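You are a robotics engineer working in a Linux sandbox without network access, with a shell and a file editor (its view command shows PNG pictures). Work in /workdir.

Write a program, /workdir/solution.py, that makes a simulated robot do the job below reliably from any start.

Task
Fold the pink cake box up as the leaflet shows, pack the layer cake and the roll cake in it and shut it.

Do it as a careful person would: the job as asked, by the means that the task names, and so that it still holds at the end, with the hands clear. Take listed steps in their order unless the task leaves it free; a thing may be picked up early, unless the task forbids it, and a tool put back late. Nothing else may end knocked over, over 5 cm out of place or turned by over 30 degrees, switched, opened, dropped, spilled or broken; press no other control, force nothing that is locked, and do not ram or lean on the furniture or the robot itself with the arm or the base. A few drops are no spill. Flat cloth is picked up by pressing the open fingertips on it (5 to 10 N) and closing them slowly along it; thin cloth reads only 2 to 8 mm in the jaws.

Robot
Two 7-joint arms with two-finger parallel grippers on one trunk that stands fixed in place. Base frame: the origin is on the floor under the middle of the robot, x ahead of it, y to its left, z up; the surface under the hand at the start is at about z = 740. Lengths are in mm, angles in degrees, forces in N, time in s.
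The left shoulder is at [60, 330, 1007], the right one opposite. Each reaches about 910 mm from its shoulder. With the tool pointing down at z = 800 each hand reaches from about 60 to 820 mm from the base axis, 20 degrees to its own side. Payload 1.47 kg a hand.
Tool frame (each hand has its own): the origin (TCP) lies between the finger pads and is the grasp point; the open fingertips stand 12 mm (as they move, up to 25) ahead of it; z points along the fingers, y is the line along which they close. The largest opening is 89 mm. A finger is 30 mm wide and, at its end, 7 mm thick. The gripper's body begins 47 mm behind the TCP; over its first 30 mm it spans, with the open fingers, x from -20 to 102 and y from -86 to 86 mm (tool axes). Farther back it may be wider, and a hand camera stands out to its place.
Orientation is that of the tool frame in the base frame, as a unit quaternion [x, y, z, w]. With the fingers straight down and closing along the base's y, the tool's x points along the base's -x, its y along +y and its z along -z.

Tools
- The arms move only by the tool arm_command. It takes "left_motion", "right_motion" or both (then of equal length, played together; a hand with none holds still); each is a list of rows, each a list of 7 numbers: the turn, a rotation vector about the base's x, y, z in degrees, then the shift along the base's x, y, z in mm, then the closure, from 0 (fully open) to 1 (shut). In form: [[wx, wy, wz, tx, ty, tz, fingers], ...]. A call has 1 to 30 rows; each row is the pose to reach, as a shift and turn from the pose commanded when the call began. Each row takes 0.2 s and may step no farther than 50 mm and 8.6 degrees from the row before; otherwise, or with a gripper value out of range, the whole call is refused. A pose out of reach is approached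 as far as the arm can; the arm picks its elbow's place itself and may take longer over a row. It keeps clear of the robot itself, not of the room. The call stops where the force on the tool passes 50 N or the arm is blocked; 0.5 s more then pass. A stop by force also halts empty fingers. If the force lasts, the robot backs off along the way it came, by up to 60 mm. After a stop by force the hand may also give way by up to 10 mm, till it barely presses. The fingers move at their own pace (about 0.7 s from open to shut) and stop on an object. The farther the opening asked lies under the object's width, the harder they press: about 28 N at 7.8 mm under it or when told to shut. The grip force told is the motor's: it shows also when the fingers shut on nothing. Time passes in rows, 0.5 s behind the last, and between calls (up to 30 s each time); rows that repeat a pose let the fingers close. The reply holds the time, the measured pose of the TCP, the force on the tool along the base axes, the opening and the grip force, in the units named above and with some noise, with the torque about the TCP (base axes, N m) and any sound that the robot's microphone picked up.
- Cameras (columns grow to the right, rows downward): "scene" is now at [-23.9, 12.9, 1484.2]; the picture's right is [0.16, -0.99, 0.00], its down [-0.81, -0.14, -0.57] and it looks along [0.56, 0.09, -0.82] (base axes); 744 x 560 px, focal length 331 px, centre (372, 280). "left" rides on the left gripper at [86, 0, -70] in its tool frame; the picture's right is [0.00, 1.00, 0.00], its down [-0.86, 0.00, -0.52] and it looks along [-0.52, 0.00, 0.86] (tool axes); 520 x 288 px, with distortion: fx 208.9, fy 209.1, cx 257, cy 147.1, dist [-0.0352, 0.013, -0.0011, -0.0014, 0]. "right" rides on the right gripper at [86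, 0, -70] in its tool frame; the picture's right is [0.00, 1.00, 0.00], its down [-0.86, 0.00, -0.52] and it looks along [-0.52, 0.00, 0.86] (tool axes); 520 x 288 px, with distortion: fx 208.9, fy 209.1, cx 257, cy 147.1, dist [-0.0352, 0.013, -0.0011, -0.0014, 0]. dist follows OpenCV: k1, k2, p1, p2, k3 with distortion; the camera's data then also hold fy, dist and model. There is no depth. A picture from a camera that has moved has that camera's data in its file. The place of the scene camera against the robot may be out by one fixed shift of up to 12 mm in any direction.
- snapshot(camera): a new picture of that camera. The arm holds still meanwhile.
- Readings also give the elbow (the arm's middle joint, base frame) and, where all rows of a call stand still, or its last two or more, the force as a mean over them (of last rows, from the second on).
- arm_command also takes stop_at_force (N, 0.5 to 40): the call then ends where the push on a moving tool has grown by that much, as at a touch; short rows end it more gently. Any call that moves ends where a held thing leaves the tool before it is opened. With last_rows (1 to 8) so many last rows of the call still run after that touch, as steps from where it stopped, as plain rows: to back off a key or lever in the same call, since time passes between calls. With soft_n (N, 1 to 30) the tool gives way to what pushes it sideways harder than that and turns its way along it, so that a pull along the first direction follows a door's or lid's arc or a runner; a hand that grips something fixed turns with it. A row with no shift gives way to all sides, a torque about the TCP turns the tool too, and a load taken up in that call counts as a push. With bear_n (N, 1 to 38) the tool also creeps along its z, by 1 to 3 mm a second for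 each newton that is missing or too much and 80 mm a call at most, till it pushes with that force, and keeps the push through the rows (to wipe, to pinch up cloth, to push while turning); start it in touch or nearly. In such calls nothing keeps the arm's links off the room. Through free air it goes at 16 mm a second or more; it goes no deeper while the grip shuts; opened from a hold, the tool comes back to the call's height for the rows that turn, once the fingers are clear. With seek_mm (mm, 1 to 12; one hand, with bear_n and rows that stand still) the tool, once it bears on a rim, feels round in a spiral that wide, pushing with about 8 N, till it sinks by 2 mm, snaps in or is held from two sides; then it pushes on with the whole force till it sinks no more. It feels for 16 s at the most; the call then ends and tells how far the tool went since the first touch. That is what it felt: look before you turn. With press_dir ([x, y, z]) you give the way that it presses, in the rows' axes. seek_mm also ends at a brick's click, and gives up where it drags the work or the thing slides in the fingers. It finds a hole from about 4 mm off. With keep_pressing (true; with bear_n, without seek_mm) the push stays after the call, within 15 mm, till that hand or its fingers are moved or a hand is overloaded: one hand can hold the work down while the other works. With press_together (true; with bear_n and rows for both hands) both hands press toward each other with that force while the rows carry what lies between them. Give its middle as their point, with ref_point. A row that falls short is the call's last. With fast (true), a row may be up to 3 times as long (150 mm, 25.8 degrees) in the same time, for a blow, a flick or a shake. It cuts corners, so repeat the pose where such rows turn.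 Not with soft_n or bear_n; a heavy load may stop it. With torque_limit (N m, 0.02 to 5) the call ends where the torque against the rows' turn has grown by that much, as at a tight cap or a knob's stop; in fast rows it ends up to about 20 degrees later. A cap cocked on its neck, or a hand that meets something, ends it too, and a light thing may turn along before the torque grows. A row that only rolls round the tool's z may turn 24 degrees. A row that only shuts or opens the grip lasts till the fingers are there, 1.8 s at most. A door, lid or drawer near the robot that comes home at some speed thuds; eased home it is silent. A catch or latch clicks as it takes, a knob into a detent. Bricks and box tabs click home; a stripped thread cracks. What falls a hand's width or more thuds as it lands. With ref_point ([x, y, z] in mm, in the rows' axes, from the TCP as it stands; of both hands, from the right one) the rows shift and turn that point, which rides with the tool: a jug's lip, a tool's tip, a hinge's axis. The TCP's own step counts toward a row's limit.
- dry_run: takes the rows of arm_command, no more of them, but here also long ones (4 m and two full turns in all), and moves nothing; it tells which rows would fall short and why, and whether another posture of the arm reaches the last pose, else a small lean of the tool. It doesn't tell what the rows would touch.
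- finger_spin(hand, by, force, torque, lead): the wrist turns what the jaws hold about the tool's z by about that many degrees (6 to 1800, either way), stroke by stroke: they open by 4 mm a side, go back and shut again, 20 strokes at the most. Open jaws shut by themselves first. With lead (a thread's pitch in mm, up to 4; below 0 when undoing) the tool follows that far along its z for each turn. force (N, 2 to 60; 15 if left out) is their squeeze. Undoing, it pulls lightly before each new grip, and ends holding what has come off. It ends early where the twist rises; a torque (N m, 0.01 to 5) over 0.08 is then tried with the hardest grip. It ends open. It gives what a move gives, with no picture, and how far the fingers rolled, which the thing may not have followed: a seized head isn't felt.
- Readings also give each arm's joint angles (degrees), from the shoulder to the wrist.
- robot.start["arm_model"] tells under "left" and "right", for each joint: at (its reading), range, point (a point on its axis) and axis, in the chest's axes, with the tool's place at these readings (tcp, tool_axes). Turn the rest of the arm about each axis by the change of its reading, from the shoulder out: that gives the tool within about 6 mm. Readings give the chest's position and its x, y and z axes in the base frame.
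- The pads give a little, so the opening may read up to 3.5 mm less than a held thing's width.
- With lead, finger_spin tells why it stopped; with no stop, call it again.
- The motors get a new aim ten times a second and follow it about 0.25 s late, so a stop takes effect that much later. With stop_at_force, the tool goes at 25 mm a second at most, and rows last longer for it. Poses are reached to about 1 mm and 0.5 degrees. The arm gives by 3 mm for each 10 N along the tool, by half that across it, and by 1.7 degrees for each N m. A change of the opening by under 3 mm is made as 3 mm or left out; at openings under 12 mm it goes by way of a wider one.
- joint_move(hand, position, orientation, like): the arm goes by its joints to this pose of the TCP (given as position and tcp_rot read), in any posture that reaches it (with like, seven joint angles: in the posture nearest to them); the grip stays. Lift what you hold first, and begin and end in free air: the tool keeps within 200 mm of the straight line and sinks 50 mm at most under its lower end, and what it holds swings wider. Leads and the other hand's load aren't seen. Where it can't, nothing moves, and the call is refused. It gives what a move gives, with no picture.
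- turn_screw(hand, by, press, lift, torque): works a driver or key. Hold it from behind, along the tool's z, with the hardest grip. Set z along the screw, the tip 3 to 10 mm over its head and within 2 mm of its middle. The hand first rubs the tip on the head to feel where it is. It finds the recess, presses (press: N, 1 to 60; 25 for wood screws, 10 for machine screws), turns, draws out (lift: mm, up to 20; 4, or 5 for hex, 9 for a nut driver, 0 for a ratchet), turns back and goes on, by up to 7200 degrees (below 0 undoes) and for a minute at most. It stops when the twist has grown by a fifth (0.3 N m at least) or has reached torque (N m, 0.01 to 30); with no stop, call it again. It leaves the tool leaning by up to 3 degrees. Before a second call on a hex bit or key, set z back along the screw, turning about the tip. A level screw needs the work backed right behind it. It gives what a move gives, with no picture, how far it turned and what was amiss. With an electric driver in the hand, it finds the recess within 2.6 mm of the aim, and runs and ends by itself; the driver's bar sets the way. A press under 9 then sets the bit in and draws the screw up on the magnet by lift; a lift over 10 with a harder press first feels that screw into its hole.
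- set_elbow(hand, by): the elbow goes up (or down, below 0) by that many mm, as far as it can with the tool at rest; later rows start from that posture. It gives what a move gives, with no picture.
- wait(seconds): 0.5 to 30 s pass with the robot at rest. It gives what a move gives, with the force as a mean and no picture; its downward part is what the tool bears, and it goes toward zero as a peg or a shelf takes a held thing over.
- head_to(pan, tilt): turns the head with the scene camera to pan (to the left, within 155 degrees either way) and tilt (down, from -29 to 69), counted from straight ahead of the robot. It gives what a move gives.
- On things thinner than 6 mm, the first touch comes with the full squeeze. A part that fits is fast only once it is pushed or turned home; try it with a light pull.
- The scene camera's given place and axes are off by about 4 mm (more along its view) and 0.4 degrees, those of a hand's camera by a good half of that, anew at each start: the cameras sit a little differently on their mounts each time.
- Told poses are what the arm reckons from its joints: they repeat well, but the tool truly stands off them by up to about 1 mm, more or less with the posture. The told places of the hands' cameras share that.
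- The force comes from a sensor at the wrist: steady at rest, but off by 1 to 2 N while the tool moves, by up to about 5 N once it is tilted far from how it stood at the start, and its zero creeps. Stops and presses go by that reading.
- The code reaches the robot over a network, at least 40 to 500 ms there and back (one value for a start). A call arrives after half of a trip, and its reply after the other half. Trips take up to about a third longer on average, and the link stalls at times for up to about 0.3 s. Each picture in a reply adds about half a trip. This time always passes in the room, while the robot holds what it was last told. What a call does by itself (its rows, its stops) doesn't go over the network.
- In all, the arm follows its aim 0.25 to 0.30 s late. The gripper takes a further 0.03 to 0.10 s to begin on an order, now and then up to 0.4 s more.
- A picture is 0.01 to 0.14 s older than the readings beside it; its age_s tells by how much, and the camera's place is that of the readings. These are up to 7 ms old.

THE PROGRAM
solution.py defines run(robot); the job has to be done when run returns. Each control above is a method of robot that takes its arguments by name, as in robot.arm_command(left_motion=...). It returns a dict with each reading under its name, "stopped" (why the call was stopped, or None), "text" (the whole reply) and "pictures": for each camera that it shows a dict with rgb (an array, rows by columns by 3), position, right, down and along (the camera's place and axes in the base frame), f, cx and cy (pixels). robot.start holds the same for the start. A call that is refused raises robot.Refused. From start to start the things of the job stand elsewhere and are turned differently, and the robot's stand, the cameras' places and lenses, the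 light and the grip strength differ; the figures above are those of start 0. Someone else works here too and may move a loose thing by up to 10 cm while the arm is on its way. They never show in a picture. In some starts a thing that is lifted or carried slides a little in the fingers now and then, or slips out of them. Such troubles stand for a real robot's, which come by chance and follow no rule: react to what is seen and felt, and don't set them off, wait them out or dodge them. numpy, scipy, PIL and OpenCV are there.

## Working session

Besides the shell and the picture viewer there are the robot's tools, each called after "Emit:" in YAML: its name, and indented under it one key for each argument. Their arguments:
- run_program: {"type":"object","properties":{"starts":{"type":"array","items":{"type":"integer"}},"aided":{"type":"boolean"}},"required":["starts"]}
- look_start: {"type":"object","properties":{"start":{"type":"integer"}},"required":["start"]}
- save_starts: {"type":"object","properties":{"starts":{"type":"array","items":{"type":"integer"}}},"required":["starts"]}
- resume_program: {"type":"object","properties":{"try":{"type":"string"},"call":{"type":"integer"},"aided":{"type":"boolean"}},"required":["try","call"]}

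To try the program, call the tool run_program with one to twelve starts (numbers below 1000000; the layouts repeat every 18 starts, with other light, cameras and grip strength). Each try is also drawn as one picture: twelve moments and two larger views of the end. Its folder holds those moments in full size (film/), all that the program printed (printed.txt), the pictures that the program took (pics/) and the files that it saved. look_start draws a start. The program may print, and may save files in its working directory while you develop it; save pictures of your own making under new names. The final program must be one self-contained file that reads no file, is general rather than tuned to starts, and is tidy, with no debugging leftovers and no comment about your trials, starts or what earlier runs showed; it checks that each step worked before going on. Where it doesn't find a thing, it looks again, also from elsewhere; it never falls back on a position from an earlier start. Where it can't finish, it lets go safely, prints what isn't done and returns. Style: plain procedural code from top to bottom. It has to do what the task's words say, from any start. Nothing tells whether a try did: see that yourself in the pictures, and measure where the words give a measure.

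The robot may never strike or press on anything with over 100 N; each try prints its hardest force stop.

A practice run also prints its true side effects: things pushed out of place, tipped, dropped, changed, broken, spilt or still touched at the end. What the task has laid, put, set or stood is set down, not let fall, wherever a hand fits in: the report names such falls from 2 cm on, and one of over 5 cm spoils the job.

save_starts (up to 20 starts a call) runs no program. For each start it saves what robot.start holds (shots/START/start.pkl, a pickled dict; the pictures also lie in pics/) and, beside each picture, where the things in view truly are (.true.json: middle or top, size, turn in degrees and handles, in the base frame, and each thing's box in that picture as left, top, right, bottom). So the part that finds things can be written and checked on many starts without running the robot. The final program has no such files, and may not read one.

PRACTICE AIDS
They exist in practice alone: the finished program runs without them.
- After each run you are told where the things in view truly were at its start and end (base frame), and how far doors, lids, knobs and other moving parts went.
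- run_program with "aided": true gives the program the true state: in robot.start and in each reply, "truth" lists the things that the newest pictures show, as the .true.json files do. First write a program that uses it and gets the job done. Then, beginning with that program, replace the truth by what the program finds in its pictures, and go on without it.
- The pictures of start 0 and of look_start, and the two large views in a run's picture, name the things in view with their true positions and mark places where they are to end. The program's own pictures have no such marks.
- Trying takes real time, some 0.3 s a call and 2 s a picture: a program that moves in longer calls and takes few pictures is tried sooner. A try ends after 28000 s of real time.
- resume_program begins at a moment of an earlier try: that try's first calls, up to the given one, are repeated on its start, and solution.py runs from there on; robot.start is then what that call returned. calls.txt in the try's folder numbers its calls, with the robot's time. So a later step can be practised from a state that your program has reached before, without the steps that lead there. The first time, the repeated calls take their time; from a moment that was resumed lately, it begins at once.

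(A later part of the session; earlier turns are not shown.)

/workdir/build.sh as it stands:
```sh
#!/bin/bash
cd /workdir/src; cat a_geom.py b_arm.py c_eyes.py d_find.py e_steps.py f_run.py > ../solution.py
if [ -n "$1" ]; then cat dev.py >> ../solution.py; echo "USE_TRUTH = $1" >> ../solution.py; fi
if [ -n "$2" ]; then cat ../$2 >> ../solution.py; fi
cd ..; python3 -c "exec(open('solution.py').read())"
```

Emit:
run_program:
  starts: [337,342,343,344,345,346,347,348,349,350,351,352]
  aided: true

```text
start 337: the program ran to its end; ended at 784 s after 314 calls; force stops 0; side effects: none; picture: runs/153_start337/film.png
truly, at the start (base frame, mm): pink cake box middle [447.0, -61.0, 741.0], turned -110.0 degrees; layer cake middle [680.0, 242.0, 769.0], turned -165.0 degrees; pink cake box inside top [451.0, -63.0, 742.0], turned -110.0 degrees; roll cake middle [637.0, -284.0, 771.0], turned 15.0 degrees; pink cake box right outer wall middle [404.0, -179.0, 741.0], turned to -0.0 degrees (shut 90.0, open 0.0); pink cake box right wall top middle [394.0, -208.0, 741.0], turned to 0.0 degrees (shut 90.0, open 0.0); pink cake box right back ear middle [491.0, -207.0, 741.0], turned to -0.0 degrees (shut 90.0, open 0.0); pink cake box right inner wall middle [383.0, -237.0, 741.0], turned to 0.0 degrees (shut 90.0, open 0.0); pink cake box right front ear middle [320.0, -144.0, 741.0], turned to -0.0 degrees (shut 90.0, open 0.0); pink cake box back wall middle [534.0, -93.0, 741.0], turned to 0.0 degrees (shut 90.0, open 0.0); pink cake box front wall middle [360.0, -30.0, 741.0], turned to 0.0 degrees (shut 90.0, open 0.0); pink cake box right lid wing middle [585.0, -228.0, 741.0], turned to -0.1 degrees (shut 90.0, open 0.0); pink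 cake box lid middle [620.0, -124.0, 741.0], turned to -0.0 degrees (shut 90.0, open 0.0); red work board middle [637.0, -284.0, 747.0], turned 14.0 degrees; pink cake box left outer wall middle [490.0, 56.0, 741.0], turned to 0.1 degrees (shut 90.0, open 0.0); pink cake box left back ear middle [574.0, 22.0, 741.0], turned to -0.0 degrees (shut 90.0, open 0.0)
truly, at the end (base frame, mm): pink cake box right outer wall middle [448.0, -98.0, 770.0], turned to 89.5 degrees (shut 90.0, open 0.0); pink cake box left outer wall middle [460.0, 94.0, 770.0], turned to 89.5 degrees (shut 90.0, open 0.0)
truly, parts that move: pink cake box right outer wall turns from 90 (shut) to 0 (open) degrees: -0 at the start, -0.1 to 90.5 on the way, 89.5 at the end; pink cake box right wall top turns from 90 (shut) to 0 (open) degrees: 0 at the start, -0.2 to 103.6 on the way, 88 at the end; pink cake box right back ear turns from 90 (shut) to 0 (open) degrees: -0 at the start, -2.3 to 164.6 on the way, 89.6 at the end; pink cake box right inner wall turns from 90 (shut) to 0 (open) degrees: 0 at the start, 0 to 107 on the way, 91.3 at the end; pink cake box right front ear turns from 90 (shut) to 0 (open) degrees: -0 at the start, -14.9 to 165.9 on the way, 89.6 at the end; pink cake box back wall turns from 90 (shut) to 0 (open) degrees: 0 at the start, -1.7 to 91.3 on the way, 91 at the end; pink cake box front wall turns from 90 (shut) to 0 (open) degrees: 0 at the start, 0 to 145 on the way, 89.4 at the end; pink cake box right lid wing turns from 90 (shut) to 0 (open) degrees: -0.1 at the start, -0.1 to 164.7 on the way, 98.3 at the end
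The box is folded, packed and shut.
done layer [42.   1.2 -1. ] roll  [-15.9  -1.8  -1. ]

start 342: the program ran to its end; ended at 723 s after 296 calls; force stops 0; side effects: none; picture: runs/153_start342/film.png
truly, at the start (base frame, mm): pink cake box middle [434.0, 80.0, 741.0], turned -120.0 degrees; layer cake middle [655.0, 398.0, 769.0], turned -51.0 degrees; pink cake box inside top [438.0, 78.0, 742.0], turned -120.0 degrees; roll cake middle [618.0, -226.0, 769.0], turned 132.0 degrees; pink cake box right wall top middle [356.0, -55.0, 741.0], turned to 0.0 degrees (shut 90.0, open 0.0); pink cake box right outer wall middle [372.0, -28.0, 741.0], turned to 0.0 degrees (shut 90.0, open 0.0); pink cake box right inner wall middle [341.0, -82.0, 741.0], turned to 0.0 degrees (shut 90.0, open 0.0); pink cake box right back ear middle [452.0, -71.0, 741.0], turned to 0.0 degrees (shut 90.0, open 0.0); pink cake box left front ear middle [416.0, 231.0, 741.0], turned to -0.0 degrees (shut 90.0, open 0.0); pink cake box right front ear middle [295.0, 20.0, 741.0], turned to -0.0 degrees (shut 90.0, open 0.0); pink cake box back wall middle [514.0, 34.0, 741.0], turned to -0.0 degrees (shut 90.0, open 0.0); pink cake box right lid wing middle [541.0, -108.0, 741.0], turned to 0.0 degrees (shut 90.0, open 0.0); pink cake box left outer wall middle [497.0, 188.0, 741.0], turned to 0.0 degrees (shut 90.0, open 0.0); pink cake box front wall middle [354.0, 126.0, 741.0], turned to 0.0 degrees (shut 90.0, open 0.0); pink cake box left wall top middle [512.0, 216.0, 741.0], turned to 0.0 degrees (shut 90.0, open 0.0); pink cake box left inner wall middle [528.0, 242.0, 741.0], turned to 0.0 degrees (shut 90.0, open 0.0)
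truly, at the end (base frame, mm): pink cake box left wall top middle [444.0, 148.0, 799.0], turned to 89.1 degrees (shut 90.0, open 0.0); pink cake box left outer wall middle [445.0, 150.0, 770.0], turned to 89.5 degrees (shut 90.0, open 0.0)
truly, parts that move: pink cake box right wall top turns from 90 (shut) to 0 (open) degrees: 0 at the start, -0.2 to 103.7 on the way, 90 at the end; pink cake box right outer wall turns from 90 (shut) to 0 (open) degrees: 0 at the start, 0 to 90.4 on the way, 89.5 at the end; pink cake box right inner wall turns from 90 (shut) to 0 (open) degrees: 0 at the start, 0 to 105.4 on the way, 89.5 at the end; pink cake box right back ear turns from 90 (shut) to 0 (open) degrees: 0 at the start, -2.2 to 164.1 on the way, 89.6 at the end; pink cake box left front ear turns from 90 (shut) to 0 (open) degrees: -0 at the start, -12.1 to 164 on the way, 89.6 at the end; pink cake box right front ear turns from 90 (shut) to 0 (open) degrees: -0 at the start, -12.1 to 164.3 on the way, 89.6 at the end; pink cake box back wall turns from 90 (shut) to 0 (open) degrees: -0 at the start, -1.6 to 91.3 on the way, 91 at the end; pink cake box right lid wing turns from 90 (shut) to 0 (open) degrees: 0 at the start, 0 to 164.2 on the way, 98 at the end
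The box is folded, packed and shut.
done layer [38.  1. -1.] roll  [-24.   -0.3  -2. ]

start 343: the program ran to its end; ended at 757 s after 297 calls; force stops 0; side effects: none; picture: runs/153_start343/film.png
truly, at the start (base frame, mm): pink cake box middle [550.0, -13.0, 741.0], turned -92.0 degrees; layer cake middle [731.0, 365.0, 769.0], turned -19.0 degrees; pink cake box inside top [554.0, -13.0, 742.0], turned -92.0 degrees; roll cake middle [679.0, -310.0, 769.0], turned -159.0 degrees
truly, at the end (base frame, mm): 
truly, parts that move: pink cake box left front ear turns from 90 (shut) to 0 (open) degrees: -0 at the start, -13.4 to 166 on the way, 89.6 at the end; pink cake box left inner wall turns from 90 (shut) to 0 (open) degrees: 0 at the start, 0 to 105.6 on the way, 90.6 at the end; pink cake box right inner wall turns from 90 (shut) to 0 (open) degrees: 0 at the start, 0 to 105.5 on the way, 90.9 at the end; pink cake box right front ear turns from 90 (shut) to 0 (open) degrees: -0 at the start, -13.4 to 165.7 on the way, 89.6 at the end; pink cake box right wall top turns from 90 (shut) to 0 (open) degrees: 0 at the start, -0.1 to 103.5 on the way, 88.4 at the end; pink cake box back wall turns from 90 (shut) to 0 (open) degrees: -0 at the start, -1.6 to 91.3 on the way, 90.9 at the end; pink cake box left outer wall turns from 90 (shut) to 0 (open) degrees: 0 at the start, -0.7 to 90.5 on the way, 89.5 at the end; pink cake box left back ear turns from 90 (shut) to 0 (open) degrees: 0 at the start, -1.2 to 161.2 on the way, 89.6 at the end
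The box is folded, packed and shut.
done layer [38.9  5.7  0. ] roll  [-24.   -0.4   0. ]

start 344: the program ran to its end; ended at 817 s after 317 calls; force stops 0; side effects: none; picture: runs/153_start344/film.png
truly, at the start (base frame, mm): pink cake box middle [411.0, 98.0, 741.0], turned -60.0 degrees; layer cake middle [604.0, 328.0, 771.0], turned 33.0 degrees; pink cake box inside top [414.0, 100.0, 742.0], turned -60.0 degrees; roll cake middle [608.0, -270.0, 769.0], turned -143.0 degrees; red work board middle [608.0, -270.0, 746.0], turned -143.0 degrees
truly, at the end (base frame, mm): pink cake box left outer wall middle [440.0, 98.0, 770.0], turned to 89.5 degrees (shut 90.0, open 0.0); pink cake box right outer wall middle [440.0, -94.0, 770.0], turned to 89.5 degrees (shut 90.0, open 0.0)
truly, parts that move: pink cake box left inner wall turns from 90 (shut) to 0 (open) degrees: 0 at the start, 0 to 108 on the way, 92.1 at the end; pink cake box left wall top turns from 90 (shut) to 0 (open) degrees: 0 at the start, -0.1 to 101 on the way, 87.2 at the end; pink cake box left back ear turns from 90 (shut) to 0 (open) degrees: 0 at the start, -1.2 to 160.8 on the way, 89.6 at the end; pink cake box left outer wall turns from 90 (shut) to 0 (open) degrees: 0 at the start, -0.7 to 90.5 on the way, 89.5 at the end; pink cake box left lid wing turns from 90 (shut) to 0 (open) degrees: -0 at the start, -0 to 163.5 on the way, 97.6 at the end; pink cake box left front ear turns from 90 (shut) to 0 (open) degrees: 0 at the start, -13.5 to 165.4 on the way, 89.6 at the end; pink cake box back wall turns from 90 (shut) to 0 (open) degrees: 0 at the start, -1.6 to 91.3 on the way, 91.1 at the end; pink cake box lid turns from 90 (shut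) to 0 (open) degrees: -0.1 at the start, -5.3 to 90.9 on the way, 90.9 at the end
The box is folded, packed and shut.
done layer [39.1  3.3 -1. ] roll  [-21.    1.4   0. ]

start 345: the program ran to its end; ended at 822 s after 315 calls; force stops 0; side effects: none; picture: runs/153_start345/film.png
truly, at the start (base frame, mm): pink cake box middle [489.0, 102.0, 741.0], turned -55.0 degrees; layer cake middle [676.0, 382.0, 770.0], turned -82.0 degrees; pink cake box inside top [493.0, 104.0, 742.0], turned -55.0 degrees; roll cake middle [633.0, -283.0, 769.0], turned -146.0 degrees; bread plate middle [520.0, -1000.0, 795.0], turned 0.0 degrees
truly, at the end (base frame, mm): pink cake box right outer wall middle [449.0, -101.0, 770.0], turned to 89.5 degrees (shut 90.0, open 0.0); pink cake box left outer wall middle [449.0, 91.0, 770.0], turned to 89.5 degrees (shut 90.0, open 0.0)
truly, parts that move: pink cake box left inner wall turns from 90 (shut) to 0 (open) degrees: -0 at the start, -0 to 107.4 on the way, 87.1 at the end; pink cake box left wall top turns from 90 (shut) to 0 (open) degrees: -0 at the start, -0.1 to 101.8 on the way, 92.2 at the end; pink cake box left outer wall turns from 90 (shut) to 0 (open) degrees: 0 at the start, -0.8 to 90.5 on the way, 89.5 at the end; pink cake box left back ear turns from 90 (shut) to 0 (open) degrees: 0 at the start, -1.2 to 158.2 on the way, 89.6 at the end; pink cake box left front ear turns from 90 (shut) to 0 (open) degrees: 0 at the start, -11.7 to 165.1 on the way, 89.6 at the end; pink cake box left lid wing turns from 90 (shut) to 0 (open) degrees: 0.1 at the start, 0.1 to 160.6 on the way, 95.8 at the end; pink cake box back wall turns from 90 (shut) to 0 (open) degrees: 0 at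 the start, -1.6 to 91.3 on the way, 91.2 at the end; pink cake box front wall turns from 90 (shut) to 0 (open) degrees: -0 at the start, -0 to 143.6 on the way, 89.2 at the end
The box is folded, packed and shut.
done layer [33. -4.  0.] roll  [-27.  -6.   0.]

start 346: the program ran to its end; ended at 756 s after 300 calls; force stops 0; side effects: none; picture: runs/153_start346/film.png
truly, at the start (base frame, mm): pink cake box middle [562.0, -28.0, 741.0], turned -108.0 degrees; layer cake middle [671.0, 388.0, 769.0], turned -150.0 degrees; pink cake box inside top [566.0, -29.0, 742.0], turned -108.0 degrees; roll cake middle [711.0, -298.0, 769.0], turned -155.0 degrees; black work board middle [671.0, 388.0, 746.0], turned -150.0 degrees; pink cake box left inner wall middle [620.0, 150.0, 741.0], turned to 0.0 degrees (shut 90.0, open 0.0); pink cake box left wall top middle [610.0, 121.0, 741.0], turned to 0.0 degrees (shut 90.0, open 0.0); pink cake box left front ear middle [513.0, 116.0, 741.0], turned to -0.0 degrees (shut 90.0, open 0.0); pink cake box left outer wall middle [601.0, 91.0, 741.0], turned to 0.0 degrees (shut 90.0, open 0.0); pink cake box left back ear middle [686.0, 60.0, 741.0], turned to 0.0 degrees (shut 90.0, open 0.0); pink cake box front wall middle [474.0, 1.0, 741.0], turned to 0.0 degrees (shut 90.0, open 0.0); pink cake box left lid wing middle [773.0, 18.0, 741.0], turned to 0.0 degrees (shut 90.0, open 0.0); pink cake box back wall middle [650.0, -57.0, 741.0], turned to -0.0 degrees (shut 90.0, open 0.0)
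truly, at the end (base frame, mm): 
truly, parts that move: pink cake box left inner wall turns from 90 (shut) to 0 (open) degrees: 0 at the start, 0 to 106.4 on the way, 90.9 at the end; pink cake box left wall top turns from 90 (shut) to 0 (open) degrees: 0 at the start, -0.1 to 100.8 on the way, 88.4 at the end; pink cake box left front ear turns from 90 (shut) to 0 (open) degrees: -0 at the start, -12.4 to 170.9 on the way, 89.6 at the end; pink cake box left outer wall turns from 90 (shut) to 0 (open) degrees: 0 at the start, -0.6 to 90.4 on the way, 89.5 at the end; pink cake box left back ear turns from 90 (shut) to 0 (open) degrees: 0 at the start, -1.2 to 158.8 on the way, 89.6 at the end; pink cake box front wall turns from 90 (shut) to 0 (open) degrees: 0 at the start, 0 to 143.9 on the way, 89.3 at the end; pink cake box left lid wing turns from 90 (shut) to 0 (open) degrees: 0 at the start, 0 to 163.7 on the way, 97.8 at the end; pink cake box back wall turns from 90 (shut) to 0 (open) degrees: -0 at the start, -1.7 to 91.3 on the way, 91.1 at the end
The box is folded, packed and shut.
done layer [32.9  4.6  1. ] roll  [-28.    0.5   0. ]

start 347: the program ran to its end; ended at 729 s after 299 calls; force stops 0; side effects: none; picture: runs/153_start347/film.png
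truly, at the start (base frame, mm): pink cake box middle [459.0, 7.0, 741.0], turned -99.0 degrees; layer cake middle [595.0, 325.0, 769.0], turned 129.0 degrees; pink cake box inside top [463.0, 6.0, 742.0], turned -99.0 degrees; roll cake middle [640.0, -354.0, 769.0], turned 159.0 degrees; pink cake box left front ear middle [388.0, 141.0, 741.0], turned to -0.0 degrees (shut 90.0, open 0.0); pink cake box front wall middle [368.0, 21.0, 741.0], turned to 0.0 degrees (shut 90.0, open 0.0); pink cake box left outer wall middle [478.0, 130.0, 741.0], turned to 0.0 degrees (shut 90.0, open 0.0); pink cake box left wall top middle [483.0, 161.0, 741.0], turned to 0.0 degrees (shut 90.0, open 0.0); pink cake box left inner wall middle [488.0, 192.0, 741.0], turned to 0.0 degrees (shut 90.0, open 0.0); pink cake box left back ear middle [567.0, 113.0, 741.0], turned to 0.0 degrees (shut 90.0, open 0.0); pink cake box back wall middle [550.0, -8.0, 741.0], turned to -0.0 degrees (shut 90.0, open 0.0); pink cake box right front ear middle [350.0, -100.0, 741.0], turned to -0.0 degrees (shut 90.0, open 0.0); pink cake box right outer wall middle [439.0, -117.0, 741.0], turned to 0.0 degrees (shut 90.0, open 0.0); pink cake box right wall top middle [435.0, -148.0, 741.0], turned to 0.0 degrees (shut 90.0, open 0.0); pink cake box left lid wing middle [660.0, 86.0, 741.0], turned to 0.0 degrees (shut 90.0, open 0.0); pink cake box right back ear middle [530.0, -128.0, 741.0], turned to 0.0 degrees (shut 90.0, open 0.0)
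truly, at the end (base frame, mm): pink cake box left outer wall middle [440.0, 98.0, 770.0], turned to 89.5 degrees (shut 90.0, open 0.0); pink cake box right outer wall middle [443.0, -94.0, 770.0], turned to 89.5 degrees (shut 90.0, open 0.0)
truly, parts that move: pink cake box left front ear turns from 90 (shut) to 0 (open) degrees: -0 at the start, -14.2 to 163.3 on the way, 89.6 at the end; pink cake box front wall turns from 90 (shut) to 0 (open) degrees: 0 at the start, 0 to 144.8 on the way, 89.4 at the end; pink cake box left outer wall turns from 90 (shut) to 0 (open) degrees: 0 at the start, -0.7 to 90.5 on the way, 89.5 at the end; pink cake box left wall top turns from 90 (shut) to 0 (open) degrees: 0 at the start, -0.1 to 103.5 on the way, 88.3 at the end; pink cake box left inner wall turns from 90 (shut) to 0 (open) degrees: 0 at the start, -0.1 to 107.6 on the way, 91 at the end; pink cake box left back ear turns from 90 (shut) to 0 (open) degrees: 0 at the start, -1.2 to 163.7 on the way, 89.6 at the end; pink cake box back wall turns from 90 (shut) to 0 (open) degrees: -0 at the start, -1.7 to 91.3 on the way, 91 at the end; pink cake box right front ear turns from 90 (shut) to 0 (open) degrees: -0 at the start, -14.2 to 165.4 on the way, 89.6 at the end
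The box is folded, packed and shut.
done layer [37.1  4.4  0. ] roll  [-21.   -0.6   0. ]

start 348: the program ran to its end; ended at 820 s after 308 calls; force stops 0; side effects: none; picture: runs/153_start348/film.png
truly, at the start (base frame, mm): pink cake box middle [547.0, 90.0, 741.0], turned -106.0 degrees; layer cake middle [638.0, 435.0, 769.0], turned -50.0 degrees; pink cake box inside top [550.0, 88.0, 742.0], turned -106.0 degrees; roll cake middle [618.0, -220.0, 769.0], turned -93.0 degrees; pink cake box left front ear middle [493.0, 232.0, 741.0], turned to -0.0 degrees (shut 90.0, open 0.0); pink cake box front wall middle [458.0, 115.0, 741.0], turned to 0.0 degrees (shut 90.0, open 0.0); pink cake box left outer wall middle [581.0, 210.0, 741.0], turned to 0.0 degrees (shut 90.0, open 0.0); pink cake box left wall top middle [590.0, 240.0, 741.0], turned to 0.0 degrees (shut 90.0, open 0.0); pink cake box left inner wall middle [598.0, 269.0, 741.0], turned to 0.0 degrees (shut 90.0, open 0.0); pink cake box right front ear middle [425.0, -2.0, 741.0], turned to -0.0 degrees (shut 90.0, open 0.0); pink cake box left back ear middle [668.0, 181.0, 741.0], turned to 0.0 degrees (shut 90.0, open 0.0); pink cake box right outer wall middle [512.0, -31.0, 741.0], turned to 0.0 degrees (shut 90.0, open 0.0); pink cake box back wall middle [635.0, 64.0, 741.0], turned to -0.0 degrees (shut 90.0, open 0.0); black work board middle [638.0, 435.0, 746.0], turned -50.0 degrees
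truly, at the end (base frame, mm): pink cake box left outer wall middle [453.0, 96.0, 770.0], turned to 89.5 degrees (shut 90.0, open 0.0); pink cake box right outer wall middle [451.0, -96.0, 770.0], turned to 89.5 degrees (shut 90.0, open 0.0)
truly, parts that move: pink cake box left front ear turns from 90 (shut) to 0 (open) degrees: -0 at the start, -11.3 to 164 on the way, 89.6 at the end; pink cake box front wall turns from 90 (shut) to 0 (open) degrees: 0 at the start, 0 to 143.4 on the way, 89.3 at the end; pink cake box left outer wall turns from 90 (shut) to 0 (open) degrees: 0 at the start, -0.7 to 90.5 on the way, 89.5 at the end; pink cake box left wall top turns from 90 (shut) to 0 (open) degrees: 0 at the start, 0 to 101.7 on the way, 89.6 at the end; pink cake box left inner wall turns from 90 (shut) to 0 (open) degrees: 0 at the start, 0 to 105.5 on the way, 89.7 at the end; pink cake box right front ear turns from 90 (shut) to 0 (open) degrees: -0 at the start, -11.3 to 165.8 on the way, 89.6 at the end; pink cake box left back ear turns from 90 (shut) to 0 (open) degrees: 0 at the start, -1.2 to 163.5 on the way, 89.6 at the end; pink cake box right outer wall turns from 90 (shut) to 0 (open) degrees: 0 at the start, 0 to 90.5 on the way, 89.5 at the end
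The box is folded, packed and shut.
done layer [33.  -1.4  2. ] roll  [-25.    2.6  -1. ]

start 349: the program ran to its end; ended at 773 s after 314 calls; force stops 0; side effects: none; picture: runs/153_start349/film.png
truly, at the start (base frame, mm): pink cake box middle [517.0, -22.0, 741.0], turned -125.0 degrees; layer cake middle [707.0, 318.0, 769.0], turned -7.0 degrees; pink cake box inside top [521.0, -24.0, 742.0], turned -125.0 degrees; roll cake middle [695.0, -264.0, 771.0], turned -152.0 degrees; pink cake box right lid wing middle [608.0, -218.0, 741.0], turned to 0.0 degrees (shut 90.0, open 0.0); pink cake box right back ear middle [523.0, -174.0, 741.0], turned to 0.0 degrees (shut 90.0, open 0.0); red work board middle [695.0, -264.0, 748.0], turned -152.0 degrees; pink cake box lid middle [669.0, -127.0, 741.0], turned to -0.1 degrees (shut 90.0, open 0.0); pink cake box back wall middle [594.0, -75.0, 741.0], turned to 0.0 degrees (shut 90.0, open 0.0); pink cake box right outer wall middle [446.0, -125.0, 741.0], turned to 0.1 degrees (shut 90.0, open 0.0); pink cake box right wall top middle [428.0, -150.0, 741.0], turned to -0.0 degrees (shut 90.0, open 0.0); pink cake box right inner wall middle [411.0, -176.0, 741.0], turned to -0.0 degrees (shut 90.0, open 0.0); pink cake box tuck flap middle [741.0, -177.0, 741.0], turned to -0.0 degrees (shut 90.0, open 0.0); pink cake box left front ear middle [512.0, 130.0, 741.0], turned to -0.0 degrees (shut 90.0, open 0.0); pink cake box right front ear middle [373.0, -70.0, 741.0], turned to 0.0 degrees (shut 90.0, open 0.0); pink cake box left lid wing middle [733.0, -38.0, 741.0], turned to -0.0 degrees (shut 90.0, open 0.0)
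truly, at the end (base frame, mm): pink cake box right outer wall middle [455.0, -99.0, 770.0], turned to 89.5 degrees (shut 90.0, open 0.0); pink cake box left outer wall middle [456.0, 93.0, 770.0], turned to 89.5 degrees (shut 90.0, open 0.0)
truly, parts that move: pink cake box right lid wing turns from 90 (shut) to 0 (open) degrees: 0 at the start, 0 to 165.8 on the way, 98.9 at the end; pink cake box right back ear turns from 90 (shut) to 0 (open) degrees: 0 at the start, -3.4 to 162.7 on the way, 89.6 at the end; pink cake box lid turns from 90 (shut) to 0 (open) degrees: -0.1 at the start, -4.9 to 91 on the way, 91 at the end; pink cake box back wall turns from 90 (shut) to 0 (open) degrees: 0 at the start, -1.7 to 91.3 on the way, 91 at the end; pink cake box right outer wall turns from 90 (shut) to 0 (open) degrees: 0.1 at the start, 0 to 90.4 on the way, 89.5 at the end; pink cake box right wall top turns from 90 (shut) to 0 (open) degrees: -0 at the start, -0.1 to 103.6 on the way, 88.2 at the end; pink cake box right inner wall turns from 90 (shut) to 0 (open) degrees: -0 at the start, -0 to 108.5 on the way, 91.1 at the end; pink cake box tuck flap turns from 90 (shut) to 0 (open) degrees: -0 at the start, -0.1 to 108.5 on the way, 88.6 at the end
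The box is folded, packed and shut.
done layer [39. -1.  0.] roll  [-24.  -3.   0.]

start 350: the program ran to its end; ended at 790 s after 303 calls; force stops 0; side effects: none; picture: runs/153_start350/film.png
truly, at the start (base frame, mm): pink cake box middle [504.0, -22.0, 741.0], turned -111.0 degrees; layer cake middle [657.0, 383.0, 769.0], turned -27.0 degrees; pink cake box inside top [507.0, -23.0, 742.0], turned -111.0 degrees; roll cake middle [612.0, -313.0, 769.0], turned -51.0 degrees; pink cake box right back ear middle [546.0, -168.0, 741.0], turned to 0.0 degrees (shut 90.0, open 0.0); pink cake box right lid wing middle [639.0, -190.0, 741.0], turned to 0.0 degrees (shut 90.0, open 0.0); red work board middle [612.0, -313.0, 746.0], turned -51.0 degrees; pink cake box right wall top middle [448.0, -168.0, 741.0], turned to 0.0 degrees (shut 90.0, open 0.0); pink cake box right inner wall middle [437.0, -197.0, 741.0], turned to 0.0 degrees (shut 90.0, open 0.0); pink cake box right outer wall middle [459.0, -139.0, 741.0], turned to 0.0 degrees (shut 90.0, open 0.0); pink cake box back wall middle [590.0, -55.0, 741.0], turned to -0.0 degrees (shut 90.0, open 0.0); pink cake box lid middle [676.0, -87.0, 741.0], turned to 0.0 degrees (shut 90.0, open 0.0); pink cake box right front ear middle [375.0, -104.0, 741.0], turned to -0.0 degrees (shut 90.0, open 0.0); pink cake box tuck flap middle [758.0, -118.0, 741.0], turned to -0.0 degrees (shut 90.0, open 0.0); pink cake box front wall middle [417.0, 11.0, 741.0], turned to 0.0 degrees (shut 90.0, open 0.0); pink cake box left lid wing middle [716.0, 14.0, 741.0], turned to 0.0 degrees (shut 90.0, open 0.0)
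truly, at the end (base frame, mm): pink cake box right outer wall middle [431.0, -95.0, 770.0], turned to 89.5 degrees (shut 90.0, open 0.0); pink cake box left outer wall middle [439.0, 97.0, 770.0], turned to 89.5 degrees (shut 90.0, open 0.0)
truly, parts that move: pink cake box right back ear turns from 90 (shut) to 0 (open) degrees: 0 at the start, -2.5 to 160.8 on the way, 89.6 at the end; pink cake box right lid wing turns from 90 (shut) to 0 (open) degrees: 0 at the start, 0 to 160.4 on the way, 95.7 at the end; pink cake box right wall top turns from 90 (shut) to 0 (open) degrees: 0 at the start, -0.2 to 103.8 on the way, 88.5 at the end; pink cake box right inner wall turns from 90 (shut) to 0 (open) degrees: 0 at the start, 0 to 105.2 on the way, 90.8 at the end; pink cake box right outer wall turns from 90 (shut) to 0 (open) degrees: 0 at the start, 0 to 90.5 on the way, 89.5 at the end; pink cake box back wall turns from 90 (shut) to 0 (open) degrees: -0 at the start, -1.6 to 91.3 on the way, 90.9 at the end; pink cake box lid turns from 90 (shut) to 0 (open) degrees: 0 at the start, -5.1 to 91.1 on the way, 91.1 at the end; pink cake box right front ear turns from 90 (shut) to 0 (open) degrees: -0 at the start, -16.8 to 164.6 on the way, 89.6 at the end
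The box is folded, packed and shut.
done layer [40.1 -0.9  0. ] roll  [-22.8  -4.2   1. ]

start 351: the program ran to its end; ended at 791 s after 297 calls; force stops 0; side effects: none; picture: runs/153_start351/film.png
truly, at the start (base frame, mm): pink cake box middle [377.0, 116.0, 741.0], turned -81.0 degrees; layer cake middle [523.0, 374.0, 769.0], turned 102.0 degrees; pink cake box inside top [381.0, 117.0, 742.0], turned -81.0 degrees; roll cake middle [607.0, -270.0, 769.0], turned 150.0 degrees; pink cake box right inner wall middle [407.0, -69.0, 741.0], turned to 0.0 degrees (shut 90.0, open 0.0); pink cake box right wall top middle [402.0, -38.0, 741.0], turned to 0.0 degrees (shut 90.0, open 0.0); pink cake box right outer wall middle [397.0, -8.0, 741.0], turned to 0.0 degrees (shut 90.0, open 0.0); pink cake box right back ear middle [486.0, 10.0, 741.0], turned to 0.0 degrees (shut 90.0, open 0.0); pink cake box right front ear middle [306.0, -18.0, 741.0], turned to -0.0 degrees (shut 90.0, open 0.0); pink cake box left outer wall middle [358.0, 239.0, 741.0], turned to 0.0 degrees (shut 90.0, open 0.0); pink cake box left back ear middle [448.0, 250.0, 741.0], turned to 0.0 degrees (shut 90.0, open 0.0); pink cake box left wall top middle [353.0, 270.0, 741.0], turned to 0.0 degrees (shut 90.0, open 0.0); pink cake box left inner wall middle [348.0, 301.0, 741.0], turned to 0.0 degrees (shut 90.0, open 0.0); pink cake box right lid wing middle [578.0, 37.0, 741.0], turned to 0.0 degrees (shut 90.0, open 0.0); pink cake box back wall middle [469.0, 130.0, 741.0], turned to -0.0 degrees (shut 90.0, open 0.0); red work board middle [607.0, -270.0, 746.0], turned 150.0 degrees
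truly, at the end (base frame, mm): pink cake box left outer wall middle [435.0, 105.0, 770.0], turned to 89.5 degrees (shut 90.0, open 0.0); pink cake box right outer wall middle [431.0, -87.0, 770.0], turned to 89.5 degrees (shut 90.0, open 0.0)
truly, parts that move: pink cake box right inner wall turns from 90 (shut) to 0 (open) degrees: 0 at the start, 0 to 106.6 on the way, 90.5 at the end; pink cake box right wall top turns from 90 (shut) to 0 (open) degrees: 0 at the start, -0.3 to 103.6 on the way, 88.8 at the end; pink cake box right outer wall turns from 90 (shut) to 0 (open) degrees: 0 at the start, 0 to 90.5 on the way, 89.5 at the end; pink cake box right back ear turns from 90 (shut) to 0 (open) degrees: 0 at the start, -2.9 to 164.3 on the way, 89.6 at the end; pink cake box right front ear turns from 90 (shut) to 0 (open) degrees: -0 at the start, -14.3 to 166.5 on the way, 89.6 at the end; pink cake box left outer wall turns from 90 (shut) to 0 (open) degrees: 0 at the start, -0.5 to 90.4 on the way, 89.5 at the end; pink cake box left back ear turns from 90 (shut) to 0 (open) degrees: 0 at the start, -1.2 to 157.4 on the way, 89.6 at the end; pink cake box left wall top turns from 90 (shut) to 0 (open) degrees: 0 at the start, -0.1 to 103.5 on the way, 88.8 at the end
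The box is folded, packed and shut.
done layer [40.   0.7  0. ] roll  [-23.   -1.4   0. ]

start 352: the program ran to its end; ended at 727 s after 296 calls; force stops 0; side effects: none; picture: runs/153_start352/film.png
truly, at the start (base frame, mm): pink cake box middle [459.0, -34.0, 741.0], turned -64.0 degrees; layer cake middle [636.0, 352.0, 769.0], turned -112.0 degrees; pink cake box inside top [463.0, -32.0, 742.0], turned -64.0 degrees; roll cake middle [673.0, -283.0, 769.0], turned 68.0 degrees; pink cake box left inner wall middle [377.0, 134.0, 741.0], turned to 0.0 degrees (shut 90.0, open 0.0); pink cake box left back ear middle [488.0, 115.0, 741.0], turned to 0.0 degrees (shut 90.0, open 0.0); pink cake box left wall top middle [391.0, 107.0, 741.0], turned to 0.0 degrees (shut 90.0, open 0.0); pink cake box left outer wall middle [404.0, 78.0, 741.0], turned to 0.0 degrees (shut 90.0, open 0.0); pink cake box left lid wing middle [579.0, 146.0, 741.0], turned to 0.0 degrees (shut 90.0, open 0.0); pink cake box left front ear middle [324.0, 36.0, 741.0], turned to -0.0 degrees (shut 90.0, open 0.0); pink cake box back wall middle [542.0, 6.0, 741.0], turned to -0.0 degrees (shut 90.0, open 0.0); pink cake box lid middle [624.0, 46.0, 741.0], turned to 0.0 degrees (shut 90.0, open 0.0); pink cake box right front ear middle [430.0, -183.0, 741.0], turned to -0.0 degrees (shut 90.0, open 0.0); pink cake box front wall middle [376.0, -74.0, 741.0], turned to 0.0 degrees (shut 90.0, open 0.0); pink cake box right outer wall middle [514.0, -146.0, 741.0], turned to 0.0 degrees (shut 90.0, open 0.0); pink cake box right wall top middle [527.0, -175.0, 741.0], turned to 0.0 degrees (shut 90.0, open 0.0)
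truly, at the end (base frame, mm): pink cake box left outer wall middle [424.0, 102.0, 770.0], turned to 89.5 degrees (shut 90.0, open 0.0); pink cake box right outer wall middle [421.0, -90.0, 770.0], turned to 89.5 degrees (shut 90.0, open 0.0)
truly, parts that move: pink cake box left inner wall turns from 90 (shut) to 0 (open) degrees: 0 at the start, 0 to 107.5 on the way, 90.8 at the end; pink cake box left back ear turns from 90 (shut) to 0 (open) degrees: 0 at the start, -1.2 to 158.5 on the way, 89.6 at the end; pink cake box left wall top turns from 90 (shut) to 0 (open) degrees: 0 at the start, -0.1 to 103.1 on the way, 88.5 at the end; pink cake box left outer wall turns from 90 (shut) to 0 (open) degrees: 0 at the start, -0.9 to 90.5 on the way, 89.5 at the end; pink cake box left lid wing turns from 90 (shut) to 0 (open) degrees: 0 at the start, 0 to 162.2 on the way, 96.7 at the end; pink cake box left front ear turns from 90 (shut) to 0 (open) degrees: -0 at the start, -12.8 to 167.5 on the way, 89.6 at the end; pink cake box back wall turns from 90 (shut) to 0 (open) degrees: -0 at the start, -1.6 to 91.3 on the way, 91 at the end; pink cake box lid turns from 90 (shut) to 0 (open) degrees: 0 at the start, -5.2 to 91 on the way, 91 at the end
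The box is folded, packed and shut.
done layer [37.9  8.7  3. ] roll  [-21.    1.6   0. ]
```

```bash
cd /workdir; for r in runs/153_*; do echo "$r: $(grep -E 'grip |side view|\[stop\]|\[short\]|Trouble' $r/dev.txt | sed 's/  */ /g' | cut -c1-70 | tr '\n' '|')"; done
```

```text
runs/153_start337:  grip 5.5 at 34.4/32.6 tips 16.8 (shut 20)| grip 1.9 at 38.0/37.6 tips 22.2 (shut 17)| side view: lid 91.4 True true 90.9 None 89.4|
runs/153_start342:  grip 6.7 at 34.0/32.6 tips 16.6 (shut 22)| grip 1.8 at 38.0/37.6 tips 22.3 (shut 23)| side view: lid 90.0 True true 91.0 None 89.4|
runs/153_start343:  grip 4.8 at 34.8/32.6 tips 17.2 (shut 17)| grip 1.3 at 38.0/37.6 tips 21.7 (shut 17)| side view: lid 87.8 True true 91.1 None 89.4|
runs/153_start344:  grip 5.9 at 34.4/32.6 tips 17.3 (shut 23)| grip 1.9 at 38.0/37.6 tips 22.1 (shut 23)| side view: lid 91.1 True true 90.9 None 89.4|
runs/153_start345:  grip 7.0 at 34.1/32.6 tips 17.3 (shut 22)| grip 1.7 at 37.9/37.6 tips 22.4 (shut 23)| side view: lid 90.5 True true 90.8 None 89.2|
runs/153_start346:  grip 5.9 at 34.4/32.6 tips 16.6 (shut 22)| [stop] pack the roll cake stopped in row 6 (right hand): the held thi| grip 2.1 at 37.2/37.6 tips 22.2 (shut 20)| side view: lid 91.1 True true 90.8 None 89.3|
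runs/153_start347:  grip 5.7 at 34.4/32.6 tips 17.3 (shut 21)| grip 1.2 at 38.0/37.6 tips 22.1 (shut 17)| side view: lid 93.7 True true 90.9 None 89.4|
runs/153_start348:  grip 6.0 at 34.0/32.6 tips 17.3 (shut 15)| grip 1.3 at 37.9/37.6 tips 21.8 (shut 16)| side view: lid 88.1 True true 90.8 None 89.3|
runs/153_start349:  grip 6.2 at 34.3/32.6 tips 16.8 (shut 21)| grip 2.2 at 38.1/37.6 tips 21.9 (shut 17)| side view: lid 90.0 True true 91.0 None 89.3|
runs/153_start350:  grip 4.9 at 35.4/32.6 tips 17.7 (shut 15)| grip 1.1 at 38.4/37.6 tips 22.5 (shut 14)| side view: lid 89.0 True true 91.1 None 89.6|
runs/153_start351:  grip 6.1 at 34.6/32.6 tips 17.2 (shut 23)| grip 1.5 at 38.1/37.6 tips 22.3 (shut 23)| side view: lid 88.8 True true 90.8 None 89.3|
runs/153_start352:  grip 6.3 at 34.8/32.6 tips 17.5 (shut 22)| grip 1.9 at 38.0/37.6 tips 22.0 (shut 23)| side view: lid 87.9 True true 91.0 None 89.4|
```

View /workdir/runs/153_start352/film.png

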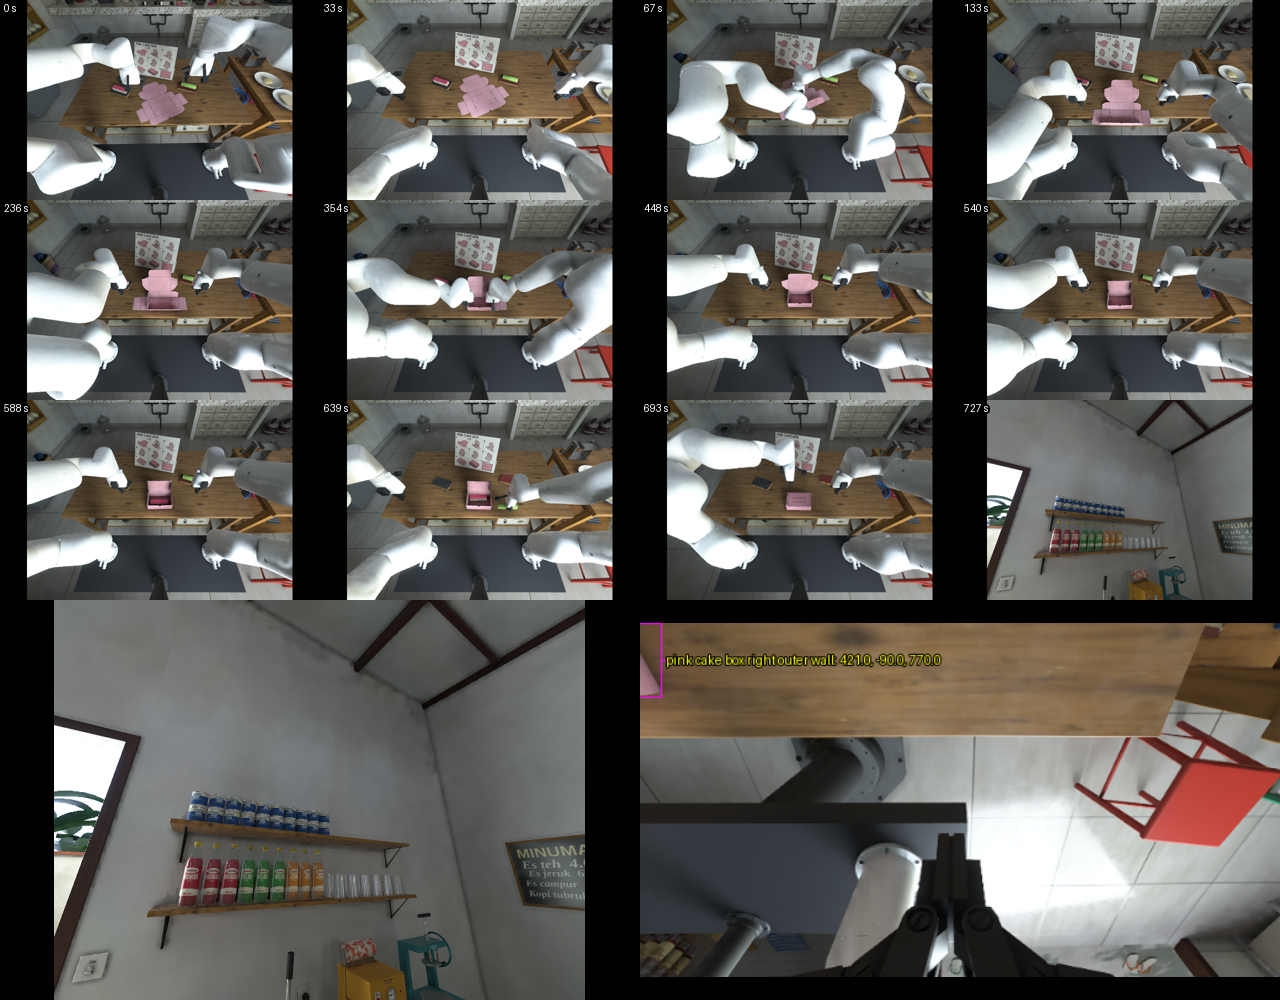

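```bash
cd /workdir; ./build.sh; python3 stub.py 3 | tail -5; cp solution.py tmp/final_154.py; python3 -m pyflakes solution.py 2>&1 | head; awk 'length>130' solution.py | wc -l; grep -nE "open\(|pickle|json|truth|import " solution.py; wc solution.py
```

```text
Trouble while trying to pack the layer cake: the layer cake has slipped in the fingers
The roll cake has given in the grip and may keep a dent.
Trouble while trying to pack the roll cake: the roll cake has slipped in the fingers
The box is folded, packed and shut.
722.2000000000002 [(1, 'layer cake', array([-0.1,  1. ,  0. ]), 52)]
python3.13: No module named pyflakes
3
6:import re
8:import cv2
9:import numpy as np
10:from scipy.spatial.transform import Rotation
 1178  7321 53014 solution.py
```

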